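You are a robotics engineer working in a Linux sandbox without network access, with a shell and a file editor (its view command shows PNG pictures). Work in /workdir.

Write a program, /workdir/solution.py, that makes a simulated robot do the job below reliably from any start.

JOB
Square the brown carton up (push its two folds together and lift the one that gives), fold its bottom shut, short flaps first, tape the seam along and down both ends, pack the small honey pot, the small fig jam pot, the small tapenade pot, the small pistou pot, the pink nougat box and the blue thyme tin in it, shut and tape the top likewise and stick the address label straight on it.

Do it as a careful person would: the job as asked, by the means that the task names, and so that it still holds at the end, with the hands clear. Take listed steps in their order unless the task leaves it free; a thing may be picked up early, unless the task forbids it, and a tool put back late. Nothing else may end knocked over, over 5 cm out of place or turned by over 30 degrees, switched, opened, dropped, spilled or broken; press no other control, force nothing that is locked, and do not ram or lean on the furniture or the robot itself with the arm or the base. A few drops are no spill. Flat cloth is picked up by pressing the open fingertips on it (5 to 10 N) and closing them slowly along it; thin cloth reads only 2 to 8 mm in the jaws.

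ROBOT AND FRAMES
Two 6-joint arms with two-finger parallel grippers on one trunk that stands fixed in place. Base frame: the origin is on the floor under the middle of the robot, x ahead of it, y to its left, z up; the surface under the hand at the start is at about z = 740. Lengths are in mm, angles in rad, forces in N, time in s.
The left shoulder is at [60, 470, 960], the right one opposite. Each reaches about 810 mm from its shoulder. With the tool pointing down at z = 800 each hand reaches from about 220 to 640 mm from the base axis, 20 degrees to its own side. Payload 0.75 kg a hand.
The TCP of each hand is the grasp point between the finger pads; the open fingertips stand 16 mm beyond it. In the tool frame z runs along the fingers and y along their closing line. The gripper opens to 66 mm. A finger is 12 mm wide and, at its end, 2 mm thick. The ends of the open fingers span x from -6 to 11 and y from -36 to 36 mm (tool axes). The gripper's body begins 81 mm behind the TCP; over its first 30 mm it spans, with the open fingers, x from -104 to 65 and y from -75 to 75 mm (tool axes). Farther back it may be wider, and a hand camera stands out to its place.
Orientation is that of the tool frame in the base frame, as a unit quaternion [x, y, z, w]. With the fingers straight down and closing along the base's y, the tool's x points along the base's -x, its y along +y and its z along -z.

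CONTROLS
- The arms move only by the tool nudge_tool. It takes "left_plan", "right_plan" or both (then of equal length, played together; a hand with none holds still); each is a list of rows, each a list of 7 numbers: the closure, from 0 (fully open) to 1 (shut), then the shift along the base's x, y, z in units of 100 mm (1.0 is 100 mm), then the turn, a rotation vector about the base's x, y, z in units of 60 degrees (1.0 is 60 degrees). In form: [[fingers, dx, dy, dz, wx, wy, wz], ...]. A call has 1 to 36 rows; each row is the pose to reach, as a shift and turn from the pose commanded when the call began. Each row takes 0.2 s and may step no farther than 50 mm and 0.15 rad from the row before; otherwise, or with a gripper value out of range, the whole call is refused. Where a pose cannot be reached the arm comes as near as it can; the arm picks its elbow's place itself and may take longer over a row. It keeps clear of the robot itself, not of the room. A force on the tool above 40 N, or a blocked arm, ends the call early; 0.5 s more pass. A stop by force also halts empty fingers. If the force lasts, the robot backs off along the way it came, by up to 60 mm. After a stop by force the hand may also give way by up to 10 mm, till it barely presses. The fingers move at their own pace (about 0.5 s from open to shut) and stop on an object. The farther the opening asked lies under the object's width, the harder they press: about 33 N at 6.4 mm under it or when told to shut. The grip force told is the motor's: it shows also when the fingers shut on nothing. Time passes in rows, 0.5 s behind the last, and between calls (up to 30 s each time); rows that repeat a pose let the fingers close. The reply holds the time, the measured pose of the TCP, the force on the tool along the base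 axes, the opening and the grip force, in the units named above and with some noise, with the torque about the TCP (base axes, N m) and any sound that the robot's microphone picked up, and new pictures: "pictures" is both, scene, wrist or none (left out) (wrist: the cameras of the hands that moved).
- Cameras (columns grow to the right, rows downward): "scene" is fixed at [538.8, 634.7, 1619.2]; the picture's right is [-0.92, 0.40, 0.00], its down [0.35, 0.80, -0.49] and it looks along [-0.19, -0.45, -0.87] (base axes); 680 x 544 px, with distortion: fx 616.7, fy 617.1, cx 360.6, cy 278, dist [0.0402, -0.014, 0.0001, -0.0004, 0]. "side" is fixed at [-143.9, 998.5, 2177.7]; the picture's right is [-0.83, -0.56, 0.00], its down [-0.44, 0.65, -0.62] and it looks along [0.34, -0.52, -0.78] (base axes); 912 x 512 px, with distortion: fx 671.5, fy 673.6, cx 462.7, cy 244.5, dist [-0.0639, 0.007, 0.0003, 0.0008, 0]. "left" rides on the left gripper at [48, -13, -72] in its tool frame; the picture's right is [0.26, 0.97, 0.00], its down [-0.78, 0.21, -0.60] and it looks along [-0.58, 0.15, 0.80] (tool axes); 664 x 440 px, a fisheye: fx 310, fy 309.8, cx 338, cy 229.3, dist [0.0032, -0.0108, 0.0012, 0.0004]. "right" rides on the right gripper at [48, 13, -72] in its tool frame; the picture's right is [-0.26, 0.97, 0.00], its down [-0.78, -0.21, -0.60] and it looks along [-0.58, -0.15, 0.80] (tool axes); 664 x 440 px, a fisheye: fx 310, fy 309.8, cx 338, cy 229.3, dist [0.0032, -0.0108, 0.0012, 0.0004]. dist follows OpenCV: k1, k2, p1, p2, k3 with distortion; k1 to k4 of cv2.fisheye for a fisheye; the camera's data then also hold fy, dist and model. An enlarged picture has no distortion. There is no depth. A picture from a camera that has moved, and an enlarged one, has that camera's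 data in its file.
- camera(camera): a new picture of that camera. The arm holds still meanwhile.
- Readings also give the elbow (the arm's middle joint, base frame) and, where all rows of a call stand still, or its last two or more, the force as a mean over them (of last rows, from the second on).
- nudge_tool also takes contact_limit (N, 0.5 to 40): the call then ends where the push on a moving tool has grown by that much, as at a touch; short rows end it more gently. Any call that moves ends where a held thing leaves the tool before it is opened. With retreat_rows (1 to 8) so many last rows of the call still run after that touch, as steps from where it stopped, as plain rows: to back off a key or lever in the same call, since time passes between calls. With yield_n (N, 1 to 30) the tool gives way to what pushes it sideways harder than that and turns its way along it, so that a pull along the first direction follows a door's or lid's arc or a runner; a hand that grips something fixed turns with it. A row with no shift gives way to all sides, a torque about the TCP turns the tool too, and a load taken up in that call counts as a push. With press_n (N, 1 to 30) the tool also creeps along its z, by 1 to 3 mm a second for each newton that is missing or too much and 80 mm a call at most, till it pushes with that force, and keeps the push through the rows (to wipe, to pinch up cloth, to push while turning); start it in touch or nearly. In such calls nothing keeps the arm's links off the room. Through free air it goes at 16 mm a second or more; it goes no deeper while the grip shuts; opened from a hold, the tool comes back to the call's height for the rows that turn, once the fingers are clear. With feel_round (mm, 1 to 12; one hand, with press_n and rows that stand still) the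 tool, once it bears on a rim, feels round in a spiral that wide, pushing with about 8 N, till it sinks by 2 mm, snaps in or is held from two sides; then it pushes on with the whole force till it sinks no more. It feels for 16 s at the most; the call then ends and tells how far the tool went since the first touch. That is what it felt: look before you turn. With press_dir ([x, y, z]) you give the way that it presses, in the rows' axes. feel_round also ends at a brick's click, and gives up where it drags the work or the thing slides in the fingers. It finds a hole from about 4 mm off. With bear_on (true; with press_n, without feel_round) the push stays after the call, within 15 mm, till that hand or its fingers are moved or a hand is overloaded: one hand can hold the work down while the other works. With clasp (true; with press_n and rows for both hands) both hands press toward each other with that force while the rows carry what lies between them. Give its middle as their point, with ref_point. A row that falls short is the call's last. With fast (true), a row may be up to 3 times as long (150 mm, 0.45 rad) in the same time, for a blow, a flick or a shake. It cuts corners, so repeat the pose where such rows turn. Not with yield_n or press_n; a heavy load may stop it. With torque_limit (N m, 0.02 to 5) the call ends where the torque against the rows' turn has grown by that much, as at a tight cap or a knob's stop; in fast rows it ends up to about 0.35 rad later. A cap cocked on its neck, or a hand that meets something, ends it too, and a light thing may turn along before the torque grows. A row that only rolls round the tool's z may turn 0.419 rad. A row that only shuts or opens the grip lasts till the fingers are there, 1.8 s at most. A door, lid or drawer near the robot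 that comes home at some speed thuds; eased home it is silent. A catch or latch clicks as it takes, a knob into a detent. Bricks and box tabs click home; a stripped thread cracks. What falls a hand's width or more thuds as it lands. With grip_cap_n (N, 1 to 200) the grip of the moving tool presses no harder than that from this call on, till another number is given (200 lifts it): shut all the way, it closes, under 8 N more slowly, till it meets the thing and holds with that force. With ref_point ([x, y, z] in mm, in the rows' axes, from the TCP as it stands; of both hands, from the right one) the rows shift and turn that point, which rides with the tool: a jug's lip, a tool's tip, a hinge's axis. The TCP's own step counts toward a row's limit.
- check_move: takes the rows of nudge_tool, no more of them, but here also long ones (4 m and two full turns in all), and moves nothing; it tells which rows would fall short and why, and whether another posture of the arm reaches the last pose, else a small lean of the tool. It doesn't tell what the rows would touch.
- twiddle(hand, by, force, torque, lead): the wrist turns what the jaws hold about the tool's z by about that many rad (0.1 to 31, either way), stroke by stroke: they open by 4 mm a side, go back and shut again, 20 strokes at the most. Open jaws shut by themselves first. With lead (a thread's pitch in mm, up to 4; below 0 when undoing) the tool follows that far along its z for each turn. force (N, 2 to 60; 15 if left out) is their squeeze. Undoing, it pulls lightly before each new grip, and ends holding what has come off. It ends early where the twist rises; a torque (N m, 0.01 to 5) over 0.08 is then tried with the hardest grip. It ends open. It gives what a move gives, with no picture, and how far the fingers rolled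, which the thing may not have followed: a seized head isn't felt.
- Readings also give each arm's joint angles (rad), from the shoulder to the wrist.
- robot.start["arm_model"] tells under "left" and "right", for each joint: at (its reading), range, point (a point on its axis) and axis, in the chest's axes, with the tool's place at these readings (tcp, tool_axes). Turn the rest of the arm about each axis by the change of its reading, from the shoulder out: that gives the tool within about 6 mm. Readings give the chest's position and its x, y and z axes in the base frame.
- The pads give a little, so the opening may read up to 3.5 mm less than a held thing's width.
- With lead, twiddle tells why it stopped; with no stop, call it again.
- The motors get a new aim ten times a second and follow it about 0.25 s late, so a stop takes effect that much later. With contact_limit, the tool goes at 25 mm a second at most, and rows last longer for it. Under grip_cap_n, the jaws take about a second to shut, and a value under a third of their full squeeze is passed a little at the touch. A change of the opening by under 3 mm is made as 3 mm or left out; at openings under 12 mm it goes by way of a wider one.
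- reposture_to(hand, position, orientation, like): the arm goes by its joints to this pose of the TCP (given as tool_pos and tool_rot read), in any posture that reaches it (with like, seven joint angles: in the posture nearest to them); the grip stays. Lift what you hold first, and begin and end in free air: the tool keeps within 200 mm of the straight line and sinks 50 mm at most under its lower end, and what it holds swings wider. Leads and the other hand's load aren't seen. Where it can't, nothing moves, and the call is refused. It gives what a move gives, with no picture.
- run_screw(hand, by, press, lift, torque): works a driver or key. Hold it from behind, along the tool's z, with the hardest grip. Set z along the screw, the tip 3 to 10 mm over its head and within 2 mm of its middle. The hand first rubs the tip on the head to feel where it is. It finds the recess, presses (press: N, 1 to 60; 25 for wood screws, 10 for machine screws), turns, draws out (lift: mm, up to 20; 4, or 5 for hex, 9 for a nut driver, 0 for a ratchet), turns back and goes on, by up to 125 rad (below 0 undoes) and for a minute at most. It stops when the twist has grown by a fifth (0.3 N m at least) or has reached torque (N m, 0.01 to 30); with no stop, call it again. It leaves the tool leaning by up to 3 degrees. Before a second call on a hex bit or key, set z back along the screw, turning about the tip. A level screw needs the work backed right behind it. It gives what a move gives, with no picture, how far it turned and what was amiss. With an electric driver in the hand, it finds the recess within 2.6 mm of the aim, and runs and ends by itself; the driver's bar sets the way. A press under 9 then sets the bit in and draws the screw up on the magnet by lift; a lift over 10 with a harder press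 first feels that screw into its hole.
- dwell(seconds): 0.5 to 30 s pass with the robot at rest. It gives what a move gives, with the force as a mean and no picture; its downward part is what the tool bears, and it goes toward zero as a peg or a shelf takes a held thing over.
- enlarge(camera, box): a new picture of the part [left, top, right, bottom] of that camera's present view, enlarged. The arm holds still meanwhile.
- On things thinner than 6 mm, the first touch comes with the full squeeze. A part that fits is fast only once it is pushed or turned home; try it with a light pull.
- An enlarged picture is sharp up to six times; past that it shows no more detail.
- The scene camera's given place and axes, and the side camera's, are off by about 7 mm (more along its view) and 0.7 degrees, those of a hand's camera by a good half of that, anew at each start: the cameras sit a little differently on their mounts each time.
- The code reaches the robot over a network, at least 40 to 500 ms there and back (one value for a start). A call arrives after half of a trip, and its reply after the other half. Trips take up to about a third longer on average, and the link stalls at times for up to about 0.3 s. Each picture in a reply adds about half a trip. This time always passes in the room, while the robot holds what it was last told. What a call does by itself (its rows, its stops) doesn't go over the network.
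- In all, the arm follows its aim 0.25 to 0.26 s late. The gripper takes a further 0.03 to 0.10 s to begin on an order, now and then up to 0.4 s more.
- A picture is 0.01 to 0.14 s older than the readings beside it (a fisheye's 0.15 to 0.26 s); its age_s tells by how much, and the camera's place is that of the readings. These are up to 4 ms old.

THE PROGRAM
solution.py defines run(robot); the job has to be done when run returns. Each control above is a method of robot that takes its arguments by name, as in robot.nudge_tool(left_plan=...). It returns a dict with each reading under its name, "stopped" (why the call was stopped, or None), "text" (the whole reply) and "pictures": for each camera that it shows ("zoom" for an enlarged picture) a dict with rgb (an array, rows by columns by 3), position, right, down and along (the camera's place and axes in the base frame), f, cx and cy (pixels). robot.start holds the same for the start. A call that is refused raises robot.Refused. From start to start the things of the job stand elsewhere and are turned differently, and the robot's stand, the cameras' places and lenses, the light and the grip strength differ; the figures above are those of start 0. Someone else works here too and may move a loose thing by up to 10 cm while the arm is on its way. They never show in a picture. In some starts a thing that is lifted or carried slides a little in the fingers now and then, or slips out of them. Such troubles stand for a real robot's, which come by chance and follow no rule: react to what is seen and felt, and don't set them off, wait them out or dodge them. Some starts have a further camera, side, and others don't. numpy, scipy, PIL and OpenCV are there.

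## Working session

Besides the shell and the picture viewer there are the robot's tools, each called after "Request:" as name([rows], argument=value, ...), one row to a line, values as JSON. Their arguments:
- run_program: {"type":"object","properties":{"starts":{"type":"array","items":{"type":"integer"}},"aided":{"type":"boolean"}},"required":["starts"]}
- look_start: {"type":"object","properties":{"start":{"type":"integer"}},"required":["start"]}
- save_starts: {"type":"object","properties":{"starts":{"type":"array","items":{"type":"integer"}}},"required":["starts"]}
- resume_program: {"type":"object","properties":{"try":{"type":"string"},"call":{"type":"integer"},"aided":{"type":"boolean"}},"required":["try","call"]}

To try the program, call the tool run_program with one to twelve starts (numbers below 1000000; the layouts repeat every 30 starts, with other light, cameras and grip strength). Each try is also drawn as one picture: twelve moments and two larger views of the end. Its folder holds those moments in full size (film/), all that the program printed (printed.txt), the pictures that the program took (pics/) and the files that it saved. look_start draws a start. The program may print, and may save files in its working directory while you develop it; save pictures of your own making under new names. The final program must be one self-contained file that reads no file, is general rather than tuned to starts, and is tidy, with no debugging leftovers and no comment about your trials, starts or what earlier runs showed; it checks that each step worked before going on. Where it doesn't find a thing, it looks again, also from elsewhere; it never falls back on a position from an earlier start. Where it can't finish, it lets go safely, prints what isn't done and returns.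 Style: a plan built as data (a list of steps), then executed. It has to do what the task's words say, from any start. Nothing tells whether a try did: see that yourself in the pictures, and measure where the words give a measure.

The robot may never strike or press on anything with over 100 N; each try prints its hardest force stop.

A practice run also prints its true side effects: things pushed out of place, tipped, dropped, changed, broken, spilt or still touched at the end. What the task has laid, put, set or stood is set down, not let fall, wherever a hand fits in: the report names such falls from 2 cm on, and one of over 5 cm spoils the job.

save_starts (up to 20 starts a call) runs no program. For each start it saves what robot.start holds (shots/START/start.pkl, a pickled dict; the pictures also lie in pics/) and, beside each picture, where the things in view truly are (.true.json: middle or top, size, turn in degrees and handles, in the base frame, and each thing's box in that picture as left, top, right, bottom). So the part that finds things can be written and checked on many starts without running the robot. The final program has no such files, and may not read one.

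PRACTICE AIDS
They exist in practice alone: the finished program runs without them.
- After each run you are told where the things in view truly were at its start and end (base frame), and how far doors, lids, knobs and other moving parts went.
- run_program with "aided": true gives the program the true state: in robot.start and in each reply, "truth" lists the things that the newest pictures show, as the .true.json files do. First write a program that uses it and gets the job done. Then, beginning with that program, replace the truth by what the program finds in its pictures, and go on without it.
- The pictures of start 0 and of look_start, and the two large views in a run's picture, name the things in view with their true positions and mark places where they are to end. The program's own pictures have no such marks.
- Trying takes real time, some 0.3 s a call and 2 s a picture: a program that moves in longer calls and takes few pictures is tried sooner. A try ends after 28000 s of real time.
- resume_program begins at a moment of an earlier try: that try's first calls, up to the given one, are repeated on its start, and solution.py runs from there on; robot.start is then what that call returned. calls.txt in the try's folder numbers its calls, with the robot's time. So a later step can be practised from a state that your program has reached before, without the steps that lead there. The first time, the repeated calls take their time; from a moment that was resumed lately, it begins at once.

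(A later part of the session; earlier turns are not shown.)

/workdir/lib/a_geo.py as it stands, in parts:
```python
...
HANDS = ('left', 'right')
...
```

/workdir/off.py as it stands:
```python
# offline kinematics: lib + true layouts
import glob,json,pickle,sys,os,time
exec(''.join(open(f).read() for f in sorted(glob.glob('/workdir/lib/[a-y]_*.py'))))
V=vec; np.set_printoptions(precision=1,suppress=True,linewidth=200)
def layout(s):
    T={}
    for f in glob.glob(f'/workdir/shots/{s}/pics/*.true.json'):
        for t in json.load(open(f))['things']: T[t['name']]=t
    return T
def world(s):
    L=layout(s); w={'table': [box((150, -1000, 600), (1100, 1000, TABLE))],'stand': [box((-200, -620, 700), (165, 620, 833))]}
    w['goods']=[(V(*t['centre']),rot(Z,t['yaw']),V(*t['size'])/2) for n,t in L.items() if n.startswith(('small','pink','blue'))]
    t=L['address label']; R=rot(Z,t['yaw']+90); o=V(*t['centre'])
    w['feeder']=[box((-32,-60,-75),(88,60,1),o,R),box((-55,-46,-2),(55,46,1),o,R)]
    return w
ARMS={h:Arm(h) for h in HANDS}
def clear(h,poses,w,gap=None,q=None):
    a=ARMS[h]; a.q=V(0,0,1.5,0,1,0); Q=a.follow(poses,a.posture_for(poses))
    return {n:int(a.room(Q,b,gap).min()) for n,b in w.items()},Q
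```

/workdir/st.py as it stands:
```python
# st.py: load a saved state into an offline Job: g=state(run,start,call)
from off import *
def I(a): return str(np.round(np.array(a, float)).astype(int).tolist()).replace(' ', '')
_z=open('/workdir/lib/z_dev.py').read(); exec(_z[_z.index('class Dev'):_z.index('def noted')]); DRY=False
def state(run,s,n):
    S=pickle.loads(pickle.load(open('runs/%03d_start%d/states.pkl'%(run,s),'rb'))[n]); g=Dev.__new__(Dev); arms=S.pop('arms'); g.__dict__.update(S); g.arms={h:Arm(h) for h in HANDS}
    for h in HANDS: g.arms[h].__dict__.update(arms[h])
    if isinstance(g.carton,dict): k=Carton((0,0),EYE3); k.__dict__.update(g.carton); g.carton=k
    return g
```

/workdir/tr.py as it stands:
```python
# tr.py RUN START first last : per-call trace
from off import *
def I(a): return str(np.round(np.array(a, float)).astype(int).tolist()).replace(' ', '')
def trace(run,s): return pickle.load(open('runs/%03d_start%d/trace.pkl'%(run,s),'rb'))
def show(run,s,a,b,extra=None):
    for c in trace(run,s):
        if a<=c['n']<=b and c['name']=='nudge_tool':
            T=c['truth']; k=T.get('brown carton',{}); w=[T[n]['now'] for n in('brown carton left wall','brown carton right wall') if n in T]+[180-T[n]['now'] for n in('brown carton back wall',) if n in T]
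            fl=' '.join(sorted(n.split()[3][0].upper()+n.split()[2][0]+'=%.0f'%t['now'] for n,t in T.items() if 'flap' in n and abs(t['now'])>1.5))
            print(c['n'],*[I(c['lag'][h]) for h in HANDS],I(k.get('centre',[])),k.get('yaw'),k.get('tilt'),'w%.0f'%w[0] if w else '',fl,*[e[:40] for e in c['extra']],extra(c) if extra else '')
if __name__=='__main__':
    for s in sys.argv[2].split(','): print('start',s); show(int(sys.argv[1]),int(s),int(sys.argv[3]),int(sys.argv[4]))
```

```bash
cd /workdir && cat t59.py t60.py; ls runs | tail -30
```

```text
# t59.py RUN starts : believed carton place at the start of each step
from st import *
run=int(sys.argv[1])
for s in map(int,sys.argv[2].split(',')):
  S=pickle.load(open(f'runs/{run:03d}_start{s}/states.pkl','rb')); o=[]
  for n in S:
    d=pickle.loads(S[n]); c=d['carton']
    if c and d['step'] in (5,7,8,10,13,14,15,22,23,24,26):
        a=c['axes']; o.append(f"{d['step']}:"+I([*c['middle'][:2],wrap(heading(a[:,1])-90,90)])[1:-1])
  print(s,' '.join(o))
# t60.py RUN S first last : every call, with carton truth
from tr import *
for c in trace(int(sys.argv[1]),int(sys.argv[2])):
    if int(sys.argv[3])<=c['n']<=int(sys.argv[4]) and c['name'] not in('dwell',):
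        T=c['truth']; k=T.get('brown carton',{}); fl=' '.join(sorted(n.split()[2][0]+'=%.0f'%t['now'] for n,t in T.items() if 'flap' in n and abs(t['now'])>1.5 and ('top' in n)==(c['step']>13)))
        print(c['n'],c['name'][:3],*[I(c['pose'][h][0])+I(c['lag'][h])*int(norm(c["lag"][h])>5) for h in HANDS],I([*k['centre'][:2],k['yaw']]) if k else '',fl,*[e[:60] for e in c['extra']])
086_start3010
086_start3011
086_start3017
086_start3018
086_start3020
087_start4022
087_start4023
087_start4026
087_start4027
087_start4029
087_start4032
087_start4033
087_start4034
087_start4035
087_start4036
088_start4029
088_start4036
089_start4029
090_start4029
091_start4036
092_start5029
092_start5031
092_start5032
092_start5033
092_start5034
092_start5035
092_start5036
092_start5037
092_start5038
092_start5039
```

```bash
cd /workdir && export OMP_NUM_THREADS=1 && python3 t60.py 92 5034 408 470
```

```text
408 nud [357,57,769] [283,-89,1111] [400,169,0] 
409 nud [361,62,977] [283,-89,1111] [400,169,0] f=4
410 rep [412,119,1006][51,59,29] [283,-89,1111] [400,169,0] f=4
411 nud [412,117,1007][1,2,5] [283,-89,1111] [400,169,0] f=4
413 cam [412,117,1007][1,2,5] [283,-89,1111] [400,169,0] f=4 taken
414 rep [396,434,989][-15,318,-12] [283,-89,1111] [400,169,0] f=4
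416 cam [396,434,989] [283,-89,1111] [400,169,0] f=4 taken
417 nud [396,435,989] [283,-89,1111] [400,169,0] f=4
418 rep [463,429,843][69,-6,-147] [283,-89,1111] [400,169,0] f=4
419 nud [465,430,819] [283,-89,1111] [400,169,0] f=4
420 nud [464,427,817] [283,-89,1111] [400,169,0] f=4
422 cam [464,427,817] [283,-89,1111] [400,169,0] f=4 taken
423 nud [465,427,779] [283,-89,1111] [400,169,0] f=4
424 nud [464,427,777] [283,-89,1111] [400,169,0] f=4
425 nud [418,285,970][-47,-144,191] [283,-89,1111] [400,169,0] f=4 heard: thud
427 nud [418,285,970] [283,-89,1111] [400,169,0] f=4
428 nud [418,286,969] [283,-89,1111] [400,169,0] f=4
429 nud [418,286,969] [283,-89,1111] [400,169,0] f=4
430 nud [418,286,968] [283,-89,1111] [400,169,0] f=4
431 nud [417,286,968] [283,-89,1111] [400,169,0] f=4
432 rep [288,241,1111][-130,-44,141] [283,-89,1111] [400,169,0] f=4
433 nud [288,241,1111] [283,-89,1111] [400,169,0] f=4
435 cam [288,241,1111] [283,-89,1111] [400,169,0] f=4 taken
436 rep [395,433,994][110,191,-116] [283,-89,1111] [400,169,0] f=4
438 cam [395,433,994] [283,-89,1111] [400,169,0] f=4 taken
439 nud [395,434,994] [283,-89,1111] [400,169,0] f=4
440 rep [461,374,843][67,-61,-147] [283,-89,1111] [400,169,0] f=4
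441 nud [462,374,821] [283,-89,1111] [400,169,0] f=4
442 nud [462,374,819] [283,-89,1111] [400,169,0] f=4
444 cam [462,374,818] [283,-89,1111] [400,169,0] f=4 taken
445 nud [462,375,778] [283,-89,1111] [400,169,0] f=4
446 nud [462,374,777] [283,-89,1111] [400,169,0] f=4
447 nud [357,93,982] [283,-89,1111] [400,169,0] f=4
448 nud [357,93,982] [283,-89,1111] [400,169,0] f=4
449 nud [359,102,788] [283,-89,1111] [400,169,0] f=4
450 nud [359,103,777][2,3,4] [283,-89,1111] [400,169,0] f=4
451 nud [360,102,776] [283,-89,1111] [400,169,0] 
452 nud [361,94,981] [283,-89,1111] [400,169,0] f=4
453 rep [414,114,998][54,19,15] [283,-89,1111] [400,169,0] f=4
454 nud [413,113,998] [283,-89,1111] [400,169,0] f=4
456 cam [413,113,998] [283,-89,1111] [400,169,0] f=4 taken
457 nud [412,113,999] [283,-89,1111] [400,169,0] f=4
458 rep [509,109,1004][98,-4,2] [283,-89,1111] [400,169,0] f=4
459 rep [527,98,956][18,-11,-47] [283,-89,1111] [400,169,0] f=4
460 nud [529,98,956][-2,-1,7] [284,-89,1111] [400,169,0] f=4
461 rep [529,98,956][-2,-1,7] [191,48,1081][-93,137,-29] [400,169,0] f=4
462 rep [529,98,956][-2,-1,7] [259,94,928][68,46,-153] [400,169,0] f=4
463 nud [528,99,909] [262,93,903] [400,169,0] f=4
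464 nud [518,117,902][-11,17,-8] [265,112,838][3,20,-63] [389,174,3] f=4 r=2
466 nud [517,117,902] [265,113,839] [389,174,3] f=4 r=2
467 nud [517,118,984] [264,113,839] [389,174,3] f=4
468 nud [517,118,984] [264,114,839] [389,174,3] f=4
469 nud [517,118,984] [232,103,889] [389,174,3] f=4
470 rep [289,239,1111][-229,122,129] [232,103,889] [389,174,3] f=4
```

```bash
cd /workdir && cat lib/f_eyes.py
```

```text
# ---------------------------------------------------------------- finding things

def flat_edges():
    """The outline of the flat carton's upper layer, with the slots between its flaps."""
    half = [(42, 105.4), (42, 102.3), (138.5, 102.3), (138.5, -82.2), (48, -82.2), (48, -88.3), (142.3, -88.3),
            (142.3, -292.7), (45.5, -292.7), (45.5, -295.5)]
    return polygon([(x, y, TABLE + np.interp(y, (-85, 105), (13.5, 7))) for x, y in [(-x, y) for x, y in half] + half[::-1]], 8)


def finger_edges():
    """The two edges that the hand's camera sees of each open finger, in the tool's frame."""
    t = np.linspace(.12, 1, 14)[:, None]
    lines = (vec(4.96, 29.98, 12), vec(-4.14, 32.35, -14), -X - Y), (vec(11.6, 31.16, 12), vec(17.14, 41.55, -14), X + Y)
    return np.concatenate([np.stack([a + (b - a) * t, unit(b - a) + 0 * t, out + 0 * t]) * [1, s, 1] for a, b, out in lines for s in (-1, 1)], 1)


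FLAT_EDGES, FINGER_EDGES = flat_edges(), finger_edges()
ARM_SPREAD = vec(1, 1, 1, 2, 2, 4, 4, 4, 4, .4, .4, .4, .4, .4, .4, .2, .2, .2)


def fit_camera(view, camera, edges, like, spread):
    """Shift and turn a camera until the edges lie on those in its picture. Gives the change and the match."""
    view, found = copy.copy(view), []

    def nudged(x):
        return camera[0] + x[:3], expm(np.radians(x[3:])) @ camera[1]

    def measure(x, reach):
        view.camera = nudged(x)
        found.append(Match(view, edges, like, reach))
        return lambda x: found[-1].misfit(edges[0], nudged(x))

    x = refine(np.zeros(6), spread, measure, (25, 18, 12, 8, 5, 3, 3))
    return x, found[-1]


def camera_mount(views):
    """How a hand's camera is off its given place, from where it sees the open fingers."""
    view = copy.copy(views[0])
    view.rgb, view.free = np.mean([v.rgb for v in views], 0), np.ones_like(view.free)
    return fit_camera(view, view.mount, FINGER_EDGES, dark, vec(2.6, 2.6, 2.6, .15, .15, .15))[0]


def find_flat(view, place, span):
    """The flat carton's rough place, and its outline in this picture."""
    place = search(view, FLAT_EDGES, brown, place, span, 14)
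    return place, fit_camera(view, view.camera, moved(FLAT_EDGES, place), brown, vec(20, 20, 20, 4, 4, 4))[1]


def calibration(matches, mounts, place):
    """The errors of both arms and the flat carton's place that explain all views of it, and each view's misfit."""
    def misfits(x):
        points, errors = moved(FLAT_EDGES, x[36:])[0], dict(zip(HANDS, (x[:18], x[18:36])))
        return [m.misfit(points, m.view.pose(errors[m.view.arm.name])) for m in matches]

    x = np.r_[np.zeros(12), mounts['left'], np.zeros(12), mounts['right'], place]
    x = refine(x, np.r_[ARM_SPREAD, ARM_SPREAD, 50, 50, 20], lambda *_: lambda x: np.concatenate(misfits(x)), (200, 60, 20, 6, 3, 3))
    return dict(zip(HANDS, (x[:18], x[18:36]))), x[36:], np.array([np.median(abs(r)) for r in misfits(x)])


# Views of the flat carton that tell the joints' errors apart: azimuth, elevation, distance, roll, wrist posture.
CALIBRATION_VIEWS = [(140, 55, 260, 150, 0), (200, 35, 390, 90, 0), (110, 40, 340, 120, 0), (120, 45, 390, 15, 0),
                     (130, 35, 410, -105, 1), (90, 40, 390, 165, 1), (80, 35, 400, -75, 1)]


class Eyes(Rig):
    """Takes the hands' cameras to where they see things, and keeps what is known of these."""

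    def __init__(self, robot):
        super().__init__(robot)
        self.flat = self.carton = self.gun = self.label = None
        self.goods, self.packed, self.guesses = {}, {}, []

    def viewpoint(self, hand, point, azimuth, elevation, distance, roll, pitch=24):
        """The pose from which a hand's camera looks at a point; the azimuth runs from ahead round the hand's own side."""
        s = SIDE[hand]
        away = vec(cos(elevation) * cos(azimuth), s * cos(elevation) * sin(azimuth), sin(elevation))
        R = aim(-away, Z) @ rot(Z, roll * s) @ rot(Y, pitch)
        return point + away * distance - R @ vec(48, 0, -72), R, 0

    def view(self, hand):
        self.call('dwell', seconds=.5)
        return View(self.arms[hand], self.arms[OTHER[hand]], self.call('camera', camera=hand)['pictures'][hand])

    def look(self, hand, point, azimuth, elevation, distance):
        """A view of a point from about this direction, from a place that is easy to get to."""
        arm, options = self.arms[hand], []
        for a, e, roll in product((0, -20, 20, -45, 45), (0, -12, 12, -24), range(0, 360, 30)):
            pose = self.viewpoint(hand, point, azimuth + a, elevation + e, distance, roll, 18)
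            try:
                postures = arm.joints(*pose[:2])
            except Trouble:
                continue
            options += [(abs(a) / 30 + abs(e) / 12 + abs(sin(roll)) / 2 + norm(q - arm.q) / 2, wrist, q, pose) for wrist, q in enumerate(postures)
                        if (q > LIMITS[:, 0] + .15).all() and (q < LIMITS[:, 1] - .15).all() and abs(q[4]) > .3 and .75 < q[2] < 2.6]
        boxes = self.obstacles(hand)
        for _, wrist, q, pose in sorted(options, key=lambda o: o[0]):
            if arm.room(q[None], boxes, 66).min() > 28:
                self.travel(hand, pose, wrist=wrist)
                return self.view(hand)
        raise Trouble(f'the {hand} hand has no place to look from')

    def find(self, what, measure, hand, point, azimuth, elevation, distance):
        """Look from one direction after another till measure makes something of a view."""
        for turn, rise, farther in ((0, 0, 1), (-55, -10, 1.1), (50, -15, 1.1), (0, 15, 1.4), (-80, -25, 1.4), (-120, 5, 1.2), (20, -30, 1.3)):
            try:
                found = measure(self.look(hand, point, azimuth + turn, min(elevation + rise, 88), distance * farther))
            except Trouble:
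                continue
            if found is not None:
                return found
        raise Trouble(f'{what} is not to be seen')

    def calibrate(self):
        """Find the flat carton and use it as the target that shows how the arms' readings are off."""
        self.things['unknown'] = [box((150, -1000, TABLE), (1100, 1000, TABLE + 90))]
        place, span = vec(420, 95, 5), (110, 110, 30)
        place, _ = find_flat(self.view('right'), place, span)
        matches, mounts = [], {}
        for hand in HANDS[::-1]:
            views = []
            for *where, wrist in CALIBRATION_VIEWS:
                origin, axes = frame(place)
                try:
                    self.travel(hand, self.viewpoint(hand, origin - 95 * axes[:, 1], *where), wrist=wrist)
                except Trouble:
                    continue
                views.append(self.view(hand))
                match = find_flat(views[-1], place, (110, 110, 30))[1]
                if match.share > .45:
                    matches.append(match)
            if sum(m.view.arm.name == hand for m in matches) < 4:
                raise Trouble(f'the {hand} camera did not see the flat carton')
            mounts[hand] = camera_mount(views)
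            self.travel(hand, self.viewpoint(hand, vec(450, 380 * SIDE[hand], 770), 180, 75, 300, 180))
        errors, self.flat, misfits = calibration(matches, mounts, place)
        if np.sort(misfits)[-2] > 1.6:
            raise Trouble('the views of the flat carton disagree')
        for hand, arm in self.arms.items():
            arm.errors = errors[hand]
            arm.goal = arm.pose()
        self.things['carton'] = flat_boxes(self.flat)

    def survey(self):
        """Find the label on its feeder, the tape gun, and the goods on their board."""
        self.label = self.find('the label', lambda view: place_label(view, vec(500, -290, 0), (130, 110, 35)), 'right', vec(500, -285, LABEL_TOP), 180, 70, 420)
        self.things['feeder'] = feeder_boxes(self.label)
        self.see_gun(self.label + vec(80, -190, 0), (110, 80, 35), 380)
        for name in GOODS:
            if name not in self.goods:
                self.see_good(name, np.mean([*self.goods.values()], 0) if self.goods else vec(430, 410, 0), 420)
        middle, size, turn = cv2.minAreaRect(np.float32([place[:2] for place in self.goods.values()]))
        half = vec(*size) / 2 + 45
        self.things['board'] = [box((*-half, 0), (*half, BOARD - TABLE), *frame((*middle, turn)))]
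        del self.things['unknown']

    def expect(self, carton):
        self.carton, self.things['carton'] = carton, carton.boxes()
        return carton

    def see_flat(self):
        origin, axes = frame(self.flat)
        self.flat = self.find('the flat carton', lambda view: place_flat(view, self.flat), 'right', origin - 95 * axes[:, 1], 150, 58, 330)
        self.things['carton'] = flat_boxes(self.flat)
        return self.flat

    def see_carton(self, hand):
        point = vec(*self.carton.middle[:2], (TABLE + max(b[0][2] for b in self.carton.boxes()) + 55) / 2)

        def seen_by(hand):
            return self.find('the carton', lambda view: place_carton(view, self.carton, self.guesses), hand, point, 125, 50, 420)

        try:
            self.expect(seen_by(hand))
        except Trouble:
            other = self.arms[OTHER[hand]]
            if len(other.cargo) or other.push.any():
                raise
            self.expect(seen_by(other.name))
        self.guesses = []
        return self.carton

    def see_gun(self, place, span, distance):
        origin, axes = frame(place, GUN_LEVEL)
        self.gun = self.find('the tape gun', lambda view: place_gun(view, place, span), 'right', origin + axes @ vec(-160, 40, 0), 150, 65, distance)
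        self.things['gun'] = gun_boxes(self.gun)

    def see_good(self, name, place, distance):
        """Find one of the goods near a place, and note where the others are that are not packed yet."""
        def hidden(view, other):
            return sample(view.free, view.project(25 * RING + vec(*self.goods[other][:2], BOARD + GOODS[other][2]))).min() < .5

        def measure(view):
            known = [other for other in self.goods if other != name]
            seen = {other: place_good(view, other, self.goods.get(other, place), 120 if other in known else 200, BOARD)
                    for other in GOODS if other not in self.packed and not (other in known and hidden(view, other))}
            for other, found in seen.items():
                if found is not None:
                    self.goods[other], self.things[other] = found, [good_box(other, found)]
            return seen[name]

        return self.find(f'the {name}', measure, 'left', vec(*place[:2], BOARD + 30), 170, 70, distance)
```

```bash
cd /workdir && export OMP_NUM_THREADS=1 && cat tr.py && sed -n 455,480p runs/092_start5034/calls.txt | cut -c1-400; ls runs/092_start5034 runs/092_start5034/film
```

```text
# tr.py RUN START first last : per-call trace
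from off import *
def I(a): return str(np.round(np.array(a, float)).astype(int).tolist()).replace(' ', '')
def trace(run,s): return pickle.load(open('runs/%03d_start%d/trace.pkl'%(run,s),'rb'))
def show(run,s,a,b,extra=None):
    for c in trace(run,s):
        if a<=c['n']<=b and c['name']=='nudge_tool':
            T=c['truth']; k=T.get('brown carton',{}); w=[T[n]['now'] for n in('brown carton left wall','brown carton right wall') if n in T]+[180-T[n]['now'] for n in('brown carton back wall',) if n in T]
            fl=' '.join(sorted(n.split()[3][0].upper()+n.split()[2][0]+'=%.0f'%t['now'] for n,t in T.items() if 'flap' in n and abs(t['now'])>1.5))
            print(c['n'],*[I(c['lag'][h]) for h in HANDS],I(k.get('centre',[])),k.get('yaw'),k.get('tilt'),'w%.0f'%w[0] if w else '',fl,*[e[:40] for e in c['extra']],extra(c) if extra else '')
if __name__=='__main__':
    for s in sys.argv[2].split(','): print('start',s); show(int(sys.argv[1]),int(s),int(sys.argv[3]),int(sys.argv[4]))
455 798.0 s dwell
456 798.0 s camera
457 799.5 s nudge_tool
458 800.8 s reposture_to
459 801.6 s reposture_to
460 802.8 s nudge_tool
461 804.5 s reposture_to
462 805.6 s reposture_to
463 807.2 s nudge_tool
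464 811.9 s nudge_tool
465 813.4 s dwell
466 814.6 s nudge_tool
467 816.6 s nudge_tool
468 817.9 s nudge_tool
469 819.7 s nudge_tool
470 821.7 s reposture_to
471 822.9 s nudge_tool
472 823.9 s dwell
473 824.0 s camera
474 825.5 s nudge_tool
475 827.4 s reposture_to
476 828.5 s reposture_to
477 830.0 s nudge_tool
478 834.8 s nudge_tool
479 836.4 s dwell
480 837.5 s nudge_tool
runs/092_start5034:
calls.txt
film
film.png
metas.pkl
pics
printed.txt
solution.py
states.pkl
trace.pkl

runs/092_start5034/film:
00_0s.png
01_36s.png
02_74s.png
03_102s.png
04_152s.png
05_222s.png
06_306s.png
07_431s.png
08_594s.png
09_697s.png
10_815s.png
11_917s.png
```

```bash
cd /workdir && cat lib/z_dev.py; cat lib/c_rig.py
```

```text
import pickle, time, traceback
np.set_printoptions(precision=1, suppress=True, linewidth=200)
V = vec
def I(a): return str(np.round(np.array(a, float)).astype(int).tolist()).replace(' ', '')
class Dev(Job):
    class Blank: camera = (X, EYE3); free = np.ones((9, 9), np.float32); project = lambda s, p: 0 * p[:, :2] + 3
    def __init__(s, robot):
        s.n = 0; s.log = {}; s.metas = {}; s.top = False; s.gauge = np.zeros(3); s.step = 0; s.known = {}; s.tag = ''; s.trace = []
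        Job.__init__(s, robot); s.note({})
        if STATE:
            arms = STATE.pop('arms'); s.__dict__.update(STATE)
            for h in HANDS: s.arms[h].__dict__.update(arms[h])
            s.note({})
    def note(s, r):
        Job.note(s, r); T = s.last.get('truth') or []
        s.now = {t['name']: t for t in (T['things'] if isinstance(T, dict) else T)}; s.known.update(s.now)
    def call(s, name, **k):
        r = Job.call(s, name, **k); s.n += 1
        extra = [l for l in r['text'].split('\n') if l and not l.startswith(('stops so far', 'stopped in', 'clock', 'left_', 'right_', 'chest', 'left joints', 'right joints'))]
        s.trace.append(dict(n=s.n, step=s.step, name=name, t=s.last['clock'], extra=extra, truth=s.now, goal={h: a.goal for h, a in s.arms.items()}, lag={h: s.lag(h) for h in HANDS}, pose={h: a.pose() for h, a in s.arms.items()}, gap={h: a.gap for h, a in s.arms.items()}, force={h: s.last[h + '_ft_force'] for h in HANDS}, torque={h: s.last[h + '_ft_torque'] for h in HANDS}, rlag=s.lag('right', -GUN_HOLD @ GUN_GRIP), grasp={h: s.last[h + '_grasp_force'] for h in HANDS}))
        if r['stopped']: print(f'#{s.n} STOPPED', end=' ')
        return r
    def go(s, *a, **k):
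        Job.go(s, *a, **k); s.trace[-1].update(lag={h: s.lag(h) for h in HANDS}, rlag=s.lag('right', -GUN_HOLD @ GUN_GRIP))
    def lag(s, *a): return np.zeros(3) if DRY else Job.lag(s, *a)
    def save(s):
        s.log[s.n] = pickle.dumps({**{k: v for k, v in s.__dict__.items() if k not in ('robot', 'guesses', 'last', 'log', 'metas', 'trace', 'arms', 'carton', 'now')}, 'carton': s.carton and s.carton.__dict__, 'arms': {h: a.__dict__ for h, a in s.arms.items()}})
        if not DRY: pickle.dump(s.log, open('states.pkl', 'wb')); pickle.dump(s.metas, open('metas.pkl', 'wb')); pickle.dump(s.trace, open('trace.pkl', 'wb'))
    def view(s, hand):
        s.call('dwell', seconds=.5); pic = s.call('camera', camera=hand)['pictures'][hand]
        s.metas[s.n] = dict(h=hand, tag=s.tag, step=s.step, pic={k: v for k, v in pic.items() if k != 'rgb'}, truth=s.now, gauge=s.gauge, top=s.top, flat=s.flat, gun=s.gun, label=s.label, goods=dict(s.goods),
                            carton=s.carton and dict(s.carton.__dict__), **{k: {h: getattr(a, k) for h, a in s.arms.items()} for k in ('q', 'gap', 'errors', 'cargo', 'grip')})
        return Dev.Blank() if DRY else View(s.arms[hand], s.arms[OTHER[hand]], pic)
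    def rows(s, ways, step, turn, start='goal'):
        r = Job.rows(s, ways, step, turn, start)
        if start == 'goal': s.watch(r)
        return r
    def watch(s, rows):
        if not DRY: return
        Qs = {h: s.arms[h].follow(rows[h], s.arms[h].q) for h in rows}
        for h, Q in Qs.items():
            a = s.arms[h]; gap = 66 * (1 - rows[h][-1][2]) if not len(a.cargo) else 30; w = {}
            if ((Q < LIMITS[:, 0] + .03) | (Q > LIMITS[:, 1] - .03)).any() or abs(Q[:, 4]).min() < .25 or Q[:, 2].min() < .72 or abs(np.diff(Q, axis=0, prepend=a.q[None])).max() > .5: NEAR.append((s.step, h[0], 'LIMIT', int(np.degrees(min(np.minimum(Q - LIMITS[:, 0], LIMITS[:, 1] - Q).min(), abs(Q[:, 4]).min() - .25, Q[:, 2].min() - .72))), s.n, I(np.degrees(Q[[0, -1]]))))
            for name, bs in s.things.items():
                if name not in SKIP and name != PLAN[s.step][2].get('name') and (name, PLAN[s.step][1]) != ('gun', 'take_gun') and (name, PLAN[s.step][1]) != ('gun', 'stow_gun'):
                    d = a.room(Q, bs, gap).min()
                    if d < 8: NEAR.append((s.step, h[0], name, round(d), s.n, ''))
            o = OTHER[h]; d = min(a.room(Q[k:k + 1], s.arms[o].boxes(Qs[o][k] if o in Qs else None), gap).min() for k in range(0, len(Q), 2))
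            if d < 12 and PLAN[s.step][1] != 'tape': NEAR.append((s.step, h[0], 'arm', round(d), s.n, ''))
    # ---- truth in the calibrated frame
    def point(s, p): return rot(Z, s.gauge[2]) @ V(*p) + V(*s.gauge[:2], 0)
    def place(s, name, turn=0, off=(0, 0, 0)):
        t = s.known[name]; a = t['yaw'] + turn + s.gauge[2]; return V(*(s.point(t['centre']) + rot(Z, a) @ off)[:2], a)
    def true_carton(s, k):
        ends = ('top', 'bottom') if s.top else ('bottom', 'top'); W = dict(left='front', right='back', far='right' if s.top else 'left', near='left' if s.top else 'right'); T = s.now
        def make(x): return k.but(k.middle[:2] + x[:2], rot(Z, x[2]) @ k.axes, x[3])
        def res(x):
            c = make(x); r = [x / 1000]
            for n, w in W.items():
                t = T.get('brown carton' + (f' {w} wall' if w != 'front' else ''))
                if t: r.append(c.wall(n)[0] - s.point(t['centre']))
                for e, end in zip((1, -1), ends):
                    t = T.get(f'brown carton {w} {end} flap')
                    if t: r.append(c.flap(n, 0, e)[0] - s.point(t['pivot']))
            return np.concatenate(r)
        o = least_squares(res, np.zeros(4)); c = make(o.x)
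        return c.but(**{n: T[f'brown carton {w} {ends[0]} flap']['now'] for n, w in W.items() if f'brown carton {w} {ends[0]} flap' in T}), o.x, abs(o.fun).max(), len(o.fun) // 3 - 1
    def calibrate(s):
        if DRY:
            s.things['unknown'] = []; s.flat = s.place('brown carton', 90); s.things['carton'] = flat_boxes(s.flat); return
        s.tag = 'cal'; Job.calibrate(s)
        if not s.known: return
        t = s.place('brown carton', 90); s.gauge[2] = s.flat[2] - t[2]; s.gauge[:2] = s.flat[:2] - s.point(V(*t[:2], 0))[:2]
    def look(s, hand, *a):
        s.tag = 'look'; return Job.look(s, hand, *a)
    def other_end(s): Job.other_end(s); s.top = True
    def true_good(s, n):
        name = [m for m in s.known if n in m][0]; t = s.known[name]; p = s.place(name, 90 * (t['size'][0] < t['size'][1])); p[2] *= GOODS[n] is not POT; return p
def noted(tag, *args):
    if not DRY: m = G.metas[G.n]; m['tag'] = tag; m.setdefault('asked', []).append((tag, *args))
def near(p, place, span): return p if (abs(p - place)[:2] <= np.broadcast_to(span, 3)[:2]).all() else None
REAL = dict(flat=place_flat, carton=place_carton, gun=place_gun, label=place_label, good=place_good, tape=is_taped, aside=roller_aside)
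def report(what, f, name, true, lim=(5, 5, 2.5)):
    if f is None: print(f'({what} unseen #{G.n})', end=' ')
    elif any(name in n for n in G.now):
        e = f - true(); e[2] = wrap(e[2], 180)
        if (abs(e) > lim).any(): print(f'({what} err {I(e)} #{G.n})', end=' ')
    return f
def place_flat(view, place):
    noted('flat', place)
    return place if DRY else report('flat', REAL['flat'](view, place), 'carton back wall', lambda: G.place('brown carton', 90))
def place_carton(view, carton, guesses):
    noted('carton')
    if DRY: return carton
    c = REAL['carton'](view, carton, guesses)
    if c is None: print(f'(carton unseen #{G.n})', end=' '); return c
    d = np.r_[(c.middle - carton.middle)[:2], np.degrees(logm(c.axes @ carton.axes.T))[2], c.skew, [c.flaps[n] - carton.flaps[n] for n in FLAPS]]
    if (abs(d) > (20, 20, 5, 8, 9, 9, 6, 6)).any(): print(f'(carton off {I(d)})', end=' ')
    if G.now:
        t, x, r, n = G.true_carton(c); e = np.r_[-x[:3], c.skew - x[3], [c.flaps[n] - t.flaps[n] for n in FLAPS]]
        if n > 2 and (r > 6 or (abs(e) > (5, 6.5, 2.2, 4, 9, 9, 7, 7)).any()): print(f'(carton err {I(e)} res {r:.0f} #{G.n})', end=' ')
    return c
def place_gun(view, place, span):
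    noted('gun', place, span)
    if not DRY: return report('gun', REAL['gun'](view, place, span), 'tape gun', lambda: G.place('red tape gun', 0, (141.5, -50.5, 0)), (8, 8, 2.5))
    if 'red tape gun' not in G.known: G.known['red tape gun'] = dict(centre=V(*G.known['address label']['centre']) + (-52 - 40 * (SN % 3 - 1), -141, 0), yaw=0)
    return G.place('red tape gun', 0, (141.5, -50.5, 0))
def place_label(view, place, span, level=LABEL_TOP):
    noted('label', place, span, level)
    if DRY: return G.place('address label', 90) if level == LABEL_TOP else place
    f = report('label', REAL['label'](view, place, span, level), 'address label', lambda: G.place('address label', 90))
    if level != LABEL_TOP and f is not None: print('label', I(f - place), end=' ')
    return f
def place_good(view, name, place, span, foot):
    noted('good', name, place, span, foot)
    if DRY: return V(*place[:2], 0) if foot != BOARD else G.true_good(name)
    f = REAL['good'](view, name, place, span, foot)
    if f is None and span > 50 and name != PLAN[G.step][2].get('name'): return f
    if f is not None and foot != BOARD and norm(f[:2] - place[:2]) > 8: print(f'(in {I(f[:2] - place[:2])})', end=' ')
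    return report(name, f, name, lambda: G.true_good(name), (5, 5, 4))
def is_taped(view, carton, part):
    noted('tape', part); ok = DRY or REAL['tape'](view, carton, part)
    if not ok: print(f'({part} unseen #{G.n})', end=' ')
    return ok
def roller_aside(view, carton, x, z, e):
    noted('roller', x, z)
    if DRY: return 6
    y = REAL['aside'](view, carton, x, z, e); k = G.now.get('red tape gun'); t = ''
    if k:
        R = G.arms['right'].pose()[1] @ GUN_GRIP.T; h = G.point(k['handles'][0]); d = unit(G.point(k['centre']) - h); w = unit(R[:, 2] - d * (R[:, 2] @ d)); u = rot(w, -10.36) @ d
        t = I((h + 234.5 * u - 33.5 * np.cross(w, u) - carton.at(0, 0, RIM + 14)) @ carton.axes)
    print(f'roller{y:.0f}{"?" * (y is e)}{t}', end=' '); return y
REAL['top'] = top_aside
def top_aside(view, carton):
    noted('top')
    if DRY: return 0
    y = REAL['top'](view, carton); f = [t for n, t in G.now.items() if n in [f'brown carton {w} {"top" if G.top else "bottom"} flap' for w in ('front', 'back')]]
    t = np.mean([(lambda y: y - 48.5 * np.sign(y))(((G.point(t['centre']) - carton.middle) @ carton.axes)[1]) for t in f] or [99])
    print(f'sway{y:.0f}/{t:.0f}', end=' '); return y
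NEAR = []; SKIP = ('carton', 'table')
def run(robot):
    global G
    G = g = Dev(robot)
    if isinstance(g.carton, dict): k = Carton((0, 0), EYE3); k.__dict__.update(g.carton); g.carton = k
    if STATE and 'holding' not in STATE: g.holding = PLAN[g.step][1] in ('take_gun', 'tape')
    try:
        for g.step in range(g.step, min(LAST + 1, len(PLAN))):
            g.save(); print(f'{g.step}#{g.n}', end=' ')
            if not g.attempt(*PLAN[g.step]):
                print('\nDRY TROUBLE' if DRY else 'GAVE UP', g.step, g.n); g.give_up(); g.n += .5; return
        g.step += 1; print(f'[end] #{g.n} {g.last["clock"]:.0f}s')
    finally: g.save()

# ---------------------------------------------------------------- moving both arms

class Rig:
    """Moves the arms by their true poses. A waypoint is (position, axes[, closure[, push]]); None keeps a part as it is."""

    def __init__(self, robot):
        self.robot, self.last = robot, {}
        self.arms = {h: Arm(h) for h in HANDS}
        self.things = {'table': [box((150, -1000, 600), (1100, 1000, TABLE))],
                       'stand': [box((-200, -620, 700), (165, 620, 833)), box((-290, -60, 833), (-180, 60, 1700))],
                       'shoulders': [box((-65, -65, -127), (65, 65, 30), arm.shoulder) for arm in self.arms.values()],
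                       'card': [box((650, -400, TABLE), (900, 200, 1050))]}
        self.note(robot.start)
        self.forget_goals(HANDS)

    def note(self, reply):
        self.last.update(reply)
        for h, arm in self.arms.items():
            R = Rotation.from_quat(self.last[h + '_tool_rot']).as_matrix()
            arm.q = arm.read_joints(vec(*self.last[h + '_tool_pos']), R, np.delete(self.last[h + '_joint angles'], 2))
            arm.gap = self.last[h + '_finger_gap']

    def call(self, name, **args):
        try:
            reply = getattr(self.robot, name)(**args)
        except self.robot.Refused as why:
            raise Trouble(f'{name} was refused: {why}')
        self.note(reply)
        return reply

    def move(self, name, ends, **args):
        """Call a control that takes the hands to these commanded poses. Notes a stop, and a load that has left the fingers."""
        gaps, reply = {h: self.arms[h].gap for h in ends}, self.call(name, **args)
        stopped = reply['stopped'] or 'out of reach' * ('out of reach' in reply['text'])
        for h, command in ends.items():
            self.arms[h].command = command
        if stopped:
            self.call('dwell', seconds=1)
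            self.forget_goals(HANDS if reply['stopped'] else ends)
            for h in ends:
                if self.arms[h].gap < gaps[h] - 8:
                    self.arms[h].unload()
            raise Trouble(f'a move was stopped: {stopped}')

    def forget_goals(self, hands):
        """Take the hands to be at rest where they are, sagging below their commanded poses."""
        for h in hands:
            arm = self.arms[h]
            arm.sense[:], arm.trim[:] = 0, 0
            arm.command, arm.goal, arm.push = arm.read_pose(arm.lead(arm.q)), arm.pose(), NO_PUSH

    def obstacles(self, hand=None, but=()):
        boxes = [b for name, boxes in self.things.items() if name not in but for b in boxes]
        return boxes + (self.arms[OTHER[hand]].boxes() if hand else [])

    def ease(self, hand, poses, but=()):
        """How well a hand can follow these poses: 0 at best, less the nearer it gets to things or to its joints' ends."""
        arm = self.arms[hand]
        try:
            Q = arm.follow(poses, arm.posture_for(poses))
        except Trouble:
            return -99
        room = arm.room(Q, self.obstacles(but=('table', *but)), 66 * (1 - poses[0][2])).min()
        margins = vec(np.minimum(Q - LIMITS[:, 0], LIMITS[:, 1] - Q).min(), abs(Q[:, 4]).min(), Q[:, 2].min() - .45,
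                      1.7 - abs(np.diff(Q, axis=0, prepend=Q[:1])).max(), room / 40)
        return -(np.maximum(0, .4 - margins) ** 2).sum()

    def travel(self, hand, *poses, wrist=None):
        """Go round everything to the first pose, in a posture that suits the others too."""
        arm, grip = self.arms[hand], poses[0][2]
        if grip > arm.grip:
            self.go(**{hand: (None, None, grip)})
        arm.sense[:], arm.trim[:] = 0, 0
        goal = arm.posture_for(poses) if wrist is None else arm.joints(*poses[0][:2])[wrist]
        way = arm.route(goal, self.obstacles(hand))
        while way:
            p = arm.pose(np.linspace(arm.q, way[0], 15))[0]
            if norm(p - np.linspace(p[0], p[-1], 15)).max() > 130 or p[:, 2].min() < min(p[0, 2], p[-1, 2]) - 30:
                way.insert(0, (arm.q + way[0]) / 2)
                continue
            q = arm.lead(way.pop(0))
            p, R = arm.read_pose(q)
            self.move('reposture_to', {hand: (p, R)}, hand=hand, position=p.tolist(),
                      orientation=Rotation.from_matrix(R).as_quat().tolist(), like=np.insert(q, 2, 0).tolist())
            arm.goal, arm.push = arm.pose(), NO_PUSH
        arm.goal = poses[0][:2]
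        if grip < arm.grip:
            self.go(**{hand: (None, None, grip)})

    def rows(self, ways, step, turn, start='goal'):
        """Cut the hands' waypoints into rows that are played together."""
        now = {h: (*getattr(self.arms[h], start), self.arms[h].grip, self.arms[h].push) for h in ways}
        rows = {h: [] for h in ways}
        for k in range(max(map(len, ways.values()))):
            to, turns, n = {}, {}, 1
            for h, way in ways.items():
                w = (*way[min(k, len(way) - 1)], None, None)
                to[h] = tuple(old if new is None else new for old, new in zip(now[h], w))
                turns[h] = logm(to[h][1] @ now[h][1].T)
                n = max(n, norm(to[h][0] - now[h][0]) / step, np.degrees(norm(turns[h])) / turn, norm(to[h][3] - now[h][3]) / 3)
            for h in ways:
                (p, R, _, push), n = now[h], np.ceil(n)
                rows[h] += [(p + (to[h][0] - p) * t, expm(turns[h] * t) @ R, to[h][2], push + (to[h][3] - push) * t)
                            for t in np.arange(1, n + 1) / n]
            now = to
        return rows

    def go(self, step=25, turn=6, hold=0, limits=None, **ways):
        """Move through waypoints on straight lines."""
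        rows = self.rows({h: w if isinstance(w, list) else [w] for h, w in ways.items()}, step, turn)
        commands = {}
        for h in ways:
            arm, commands[h] = self.arms[h], []
            rows[h] += rows[h][-1:] * hold
            q = arm.joints(*arm.goal, arm.q)
            for p, R, grip, push in rows[h]:
                q, old = arm.joints(p, R, q), q
                arm.sense = np.clip(arm.sense + (q - old) / np.radians(.04), -1, 1)
                commands[h].append((*arm.read_pose(arm.lead(q, push)), grip))
        commands = self.rows(commands, 48, 8.3, 'command')
        for first in range(0, len(commands[h]), 36):
            plans, ends = {}, {}
            for h in ways:
                arm, part = self.arms[h], commands[h][first:first + 36]
                plans[h + '_plan'] = [[float(grip), *((p - arm.command[0]) / 100).tolist(),
                                       *(logm(R @ arm.command[1].T) / np.radians(60)).tolist()] for p, R, grip, _ in part]
                ends[h], arm.grip = part[-1][:2], part[-1][2]
            self.move('nudge_tool', ends, **plans, **(limits or {}))
        for h in ways:
            self.arms[h].goal, self.arms[h].push = rows[h][-1][:2], rows[h][-1][3]

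    def shift(self, hand, by, grip=None, **options):
        self.go(**{hand: (self.arms[hand].goal[0] + by, None, grip, NO_PUSH)}, **options)

    def lag(self, hand, point=(0, 0, 0)):
        """Where a point of the tool is, from where it was sent: a hand that meets something stays behind."""
        (p, R), (goal, axes) = self.arms[hand].pose(), self.arms[hand].goal
        return p - goal + (R - axes) @ point

    def withdraw(self, hand):
        """Let go of anything but a load, and draw the hand back along its fingers or upward till it is clear."""
        arm, boxes, options = self.arms[hand], self.obstacles(hand), []
        p, R = arm.pose()
        squeezing = not len(arm.cargo) and arm.gap > 66 * (1 - arm.grip) + 1
        self.go(**{hand: (p, R, max(0, 1 - (arm.gap + 12) / 66) if squeezing else arm.grip, NO_PUSH)}, hold=2)
        for way in (-R[:, 2], unit(1.01 * Z - R[:, 2]), Z):
            poses, room = [], []
            while len(poses) < 12 and (not room or room[-1] < 35):
                pose = (p + 20 * way * len(poses), R)
                try:
                    room.append(arm.room(arm.follow([pose], arm.q), boxes).min())
                except Trouble:
                    break
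                poses.append(pose)
            options.append((min(room[1:] or room) + min(room[-1], 35) - len(room) / 4, poses[-1]))
        self.go(**{hand: max(options, key=lambda o: o[0])[1]}, step=12)

    def settle(self, *hands):
        """Take out what the hands are off their goals in free air."""
        for h in hands:
            arm = self.arms[h]
            arm.trim += .8 * (arm.q - arm.joints(*arm.goal, arm.q))
        self.go(**{h: (None, None) for h in hands})
```

```bash
cd /workdir && export OMP_NUM_THREADS=1 && cat > t93.py <<'EOF'
# t93.py RUN starts step : per-call in a step: tip position in carton frame, forces, flaps
from tr import *
run=int(sys.argv[1]); step=int(sys.argv[3])
for s in map(int,sys.argv[2].split(',')):
  print('start',s)
  k=0
  for c in trace(run,s):
    if c['step']==step and c['name']=='nudge_tool':
        T=c['truth']; ca=T.get('brown carton',{}); fl=' '.join(sorted(n.split()[2][0]+'=%.0f'%t['now'] for n,t in T.items() if 'flap' in n and 'top' in n))
        k+=1
        if k<int(sys.argv[4]): print(c['n'],*[I(c['pose'][h][0])+I(c['lag'][h])+'F'+I(c['force'][h]) for h in HANDS],I([*ca['centre'][:2],ca['yaw']]) if ca else '',fl,*[e[:160] for e in c['extra']])
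EOF
python3 t93.py 92 5034 21 16; python3 t93.py 92 5033,5035 21 8; cat runs/092_start5034/printed.txt | cut -c1-3000
```

```text
start 5034
457 [412,113,999][1,0,-3]F[4,-4,-1] [283,-89,1111][0,0,0]F[0,-1,1] [400,169,0] b=1 f=4 l=0 r=1
460 [529,98,956][-2,-1,7]F[-12,7,-3] [284,-89,1111][1,0,0]F[2,2,3] [400,169,0] b=1 f=4 l=0 r=1
463 [528,99,909][0,-1,0]F[4,-1,3] [262,93,903][0,1,1]F[0,3,3] [400,169,0] b=1 f=4 l=0 r=1
464 [518,117,902][-11,17,-8]F[11,-8,0] [265,112,838][3,20,-63]F[-1,-2,-1] [389,174,3] f=4 l=2 r=2
466 [517,117,902][0,0,0]F[1,0,-1] [265,113,839][0,0,0]F[0,-2,0] [389,174,3] f=4 l=2 r=2
467 [517,118,984][-1,1,2]F[-12,10,-4] [264,113,839][0,0,1]F[-1,-1,-1] [389,174,3] f=4 l=2 r=2
468 [517,118,984][0,1,2]F[-5,4,0] [264,114,839][0,1,0]F[1,2,-3] [389,174,3] f=4 l=2 r=2
469 [517,118,984][0,0,2]F[0,0,1] [232,103,889][-1,2,1]F[3,14,-2] [389,174,3] b=1 f=4 l=2 r=2
471 [287,239,1111][1,-1,0]F[2,-2,0] [232,103,890][-1,1,1]F[3,13,-2] [389,174,3] b=1 f=4 l=2
474 [287,239,1111][2,0,0]F[3,0,1] [231,103,890][-2,1,1]F[2,13,-2] [389,174,3] b=1 f=4 l=2
477 [522,112,910][0,0,0]F[0,-1,3] [255,91,902][-1,1,1]F[0,2,3] [389,174,3] b=1 f=4 l=2 r=2
478 [513,123,903][-9,11,-6]F[10,-7,0] [260,115,839][4,25,-63]F[1,4,-1] [382,177,5] f=4 l=2 r=2
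480 [513,123,903][0,0,0]F[10,-8,0] [259,115,839][0,0,0]F[2,3,-1] [382,177,5] f=4 l=2 r=2
481 [511,125,984][-2,2,2]F[-12,9,-4] [259,115,839][0,0,0]F[1,5,-1] [381,178,5] f=4 l=2 r=2
482 [511,125,984][-2,2,2]F[-11,8,-4] [259,115,840][0,-1,1]F[2,13,-3] [381,178,5] f=4 l=2 r=2
start 5033
402 [409,113,999][0,0,-3]F[1,0,-2] [284,-88,1112][0,0,1]F[0,0,0] [398,172,0] b=0 f=1 l=-0 r=1
405 [526,98,956][-3,-1,7]F[-14,8,-3] [284,-89,1112][0,-1,1]F[-2,-4,-3] [398,172,0] b=0 f=1 l=-0 r=1
408 [526,98,911][-1,-1,1]F[0,-1,3] [259,92,903][-1,0,1]F[0,2,3] [398,172,0] b=0 f=1 l=-0 r=1
409 [453,75,829][5,2,6]F[-12,10,5] [349,82,826][9,-1,7]F[2,3,6] [398,172,0] l=106 r=109
410 [460,71,890][-1,0,-1]F[-2,0,-4] [321,85,883][1,1,1]F[4,14,-2] [398,172,0] b=0 f=1 l=55 r=56
411 [477,74,926][0,0,-1]F[-13,9,-2] [309,85,919][0,0,1]F[2,3,-5] [398,172,0] b=0 f=1 l=55 r=56
413 [286,238,1111][3,0,0]F[3,-3,2] [308,86,920][0,1,3]F[1,4,-3] [398,172,0] b=0 f=1 l=55 r=56
start 5035
401 [410,112,999][0,-1,-3]F[3,-4,-2] [285,-88,1112][1,0,1]F[0,1,0] [389,174,1] b=0 f=1 l=0 r=1
404 [527,100,956][-2,1,7]F[-16,10,-4] [285,-88,1112][1,0,1]F[1,0,1] [389,174,1] b=0 f=1 l=0 r=1
407 [528,99,911][1,0,2]F[2,-2,4] [261,92,904][0,0,2]F[0,2,4] [389,174,1] b=0 f=1 l=0 r=1
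408 [455,76,829][6,3,6]F[-10,10,5] [351,82,826][10,-1,7]F[2,2,6] [389,174,1] l=106 r=110
409 [463,72,892][1,0,1]F[2,-2,-4] [320,85,884][0,0,1]F[4,13,-2] [389,174,1] b=0 f=0 l=56 r=58
410 [478,77,922][-1,2,-5]F[-9,7,-3] [310,85,917][0,0,-1]F[0,0,-4] [389,174,1] b=0 f=0 l=56 r=58
412 [286,239,1111][2,-1,1]F[2,-2,2] [309,86,919][-1,1,1]F[1,4,-4] [389,174,1] b=0 f=0 l=56 r=58
0#0 1#56 2#65 3#80 4#100 5#115 6#128 7#141 8#174 9#187 roller-0[90,3,11] roller7[90,8,0] sway-1/-2 sway10/7 (carton unseen #218) 10#231 11#240 12#240 (carton unseen #254) (carton unseen #257) 13#261 14#279 15#290 16#311 17#331 #342 STOPPED Could not pack the tapenade pot: a move was stopped: stopped in row 5 (left hand): the held thing left the tool; the commanded pose is now the measured one.
18#372 19#392 20#413 #425 STOPPED Could not pack the thyme tin: a move was stopped: stopped in row 12 (left hand): the held thing left the tool; the commanded pose is now the measured one.
21#456 #464 STOPPED Could not fold the short top flaps: a move was stopped: stopped in row 21 (right hand): the arm was blocked (hand on something outside); the commanded pose is now the measured one.
#478 STOPPED Could not fold the short top flaps: a move was stopped: stopped in row 21 (right hand): the arm was blocked (hand on something outside); the commanded pose is now the measured one.
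#492 STOPPED Could not fold the short top flaps: a move was stopped: stopped in row 22 (right hand): the arm was blocked (hand on something outside); the commanded pose is now the measured one.
#506 STOPPED Could not fold the short top flaps: a move was stopped: stopped in row 18 (left hand): the arm was blocked (hand on something outside); the commanded pose is now the measured one.
#520 STOPPED Could not fold the short top flaps: a move was stopped: stopped in row 17 (left hand): the arm was blocked (hand on something outside); the commanded pose is now the measured one.
GAVE UP 21 521
```

View /workdir/runs/092_start5034/film/10_815s.png

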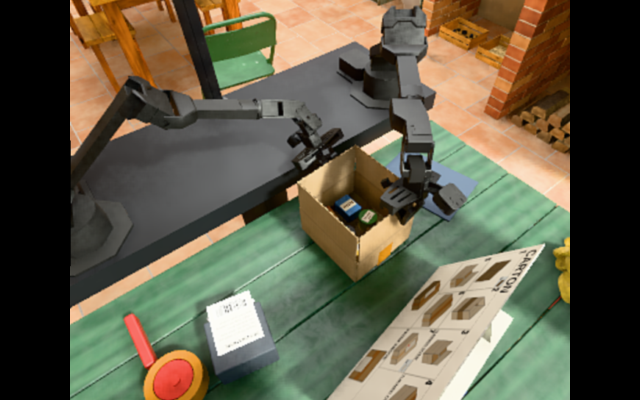

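```bash
cd /workdir && export OMP_NUM_THREADS=1 && cat > t94.py <<'EOF'
# t94.py RUN starts : changes of the top flaps before step 21
from tr import *
run=int(sys.argv[1])
for s in map(int,sys.argv[2].split(',')):
  print('start',s,end=': ')
  last={}
  for c in trace(run,s):
    if c['step']>21 or (c['step']==21 and c['name']=='reposture_to'): break
    T=c['truth']
    for n,t in T.items():
        if 'flap' in n and 'top' in n:
            k=n.split()[2][0]
            if abs(t['now']-last.get(k,0))>1.2: print(f"{c['step']}#{c['n']} {k}={t['now']:.1f}",end='; '); last[k]=t['now']
  print({n.split()[2][0]:round(t['now'],1) for n,t in T.items() if 'top flap' in n})
EOF
python3 t94.py 92 5029,5031,5032,5033,5034,5035,5036,5037,5038,5039; python3 t94.py 85 3,13,14,15,26,27,29,85,69
```

```text
start 5029: 9#229 f=1.6; {'f': 1.2, 'r': 1.1, 'l': 0.0, 'b': 0.1}
start 5031: 6#135 f=1.4; {'f': 1.2, 'r': 1.2, 'l': 0.0, 'b': 0.3}
start 5032: 6#136 f=1.3; 9#205 f=2.9; 9#215 f=4.6; 9#216 f=1.9; {'f': 1.4, 'r': 1.0, 'l': 0.0, 'b': 0.1}
start 5033: 6#137 f=1.4; {'f': 1.1, 'r': 1.0, 'l': -0.0, 'b': 0.1}
start 5034: 6#135 f=1.3; 9#202 f=4.7; 9#204 f=9.5; 9#207 f=10.8; 9#211 f=13.6; 9#212 f=16.5; 9#213 f=4.9; {'f': 4.5, 'r': 1.2, 'l': 0.0, 'b': 0.7}
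start 5035: 6#136 f=1.9; 7#161 f=0.6; 9#203 f=3.8; 9#212 f=5.2; 9#214 f=1.5; {'f': 1.0, 'r': 1.0, 'l': 0.0, 'b': 0.2}
start 5036: 6#124 f=2.1; 7#149 f=0.2; 9#191 f=4.6; 9#200 f=7.2; 9#202 f=1.4; {'f': 1.2, 'r': 1.1, 'l': 0.0, 'b': 0.5}
start 5037: 6#140 f=1.7; {'f': 1.4, 'r': 1.1, 'l': 0.0, 'b': 0.1}
start 5038: 6#135 f=1.4; 6#137 f=3.4; 6#138 f=1.0; 9#204 f=4.0; 9#215 f=1.7; {'f': 1.4, 'r': 1.1, 'l': 0.0, 'b': 0.1}
start 5039: 6#134 f=1.6; 7#161 f=0.2; {'f': 0.9, 'r': 1.1, 'l': 0.0, 'b': 0.6}
start 3: 6#137 f=1.7; 7#162 f=-0.2; 9#204 f=4.2; 9#213 f=1.7; {'f': 1.2, 'r': 1.1, 'l': 0.0, 'b': 0.3}
start 13: 6#136 f=1.7; 7#161 f=0.4; 9#202 f=4.4; 9#209 f=5.7; 9#211 f=1.6; {'f': 1.0, 'r': 1.1, 'l': -0.0, 'b': 0.3}
start 14: 6#133 f=1.7; 7#160 f=0.2; 9#219 f=1.5; {'f': 1.1, 'r': 1.1, 'l': -0.0, 'b': 0.1}
start 15: 6#142 f=1.3; 7#168 f=-0.1; 9#227 f=1.6; {'f': 0.9, 'r': 1.1, 'b': 0.2, 'l': 0.0}
start 26: 6#140 f=1.4; 7#165 f=-0.1; 9#207 f=2.9; 9#210 f=5.7; 9#214 f=8.4; 9#215 f=9.9; 9#216 f=1.5; {'f': 0.8, 'r': 1.1, 'l': 0.0, 'b': 0.6}
start 27: 9#206 f=4.1; 9#208 f=5.3; 9#213 f=8.2; 9#214 f=10.0; 9#215 f=2.0; {'f': 1.4, 'r': 1.0, 'l': 0.0, 'b': 0.5}
start 29: 6#134 f=1.4; {'f': 1.4, 'r': 1.0, 'l': 0.0, 'b': 0.6}
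start 85: 6#134 f=1.4; {'f': 0.7, 'r': 0.7, 'l': 0.0, 'b': 0.3}
start 69: 9#224 f=1.9; {'f': 1.4, 'r': 1.1, 'l': 0.0, 'b': 0.6}
```

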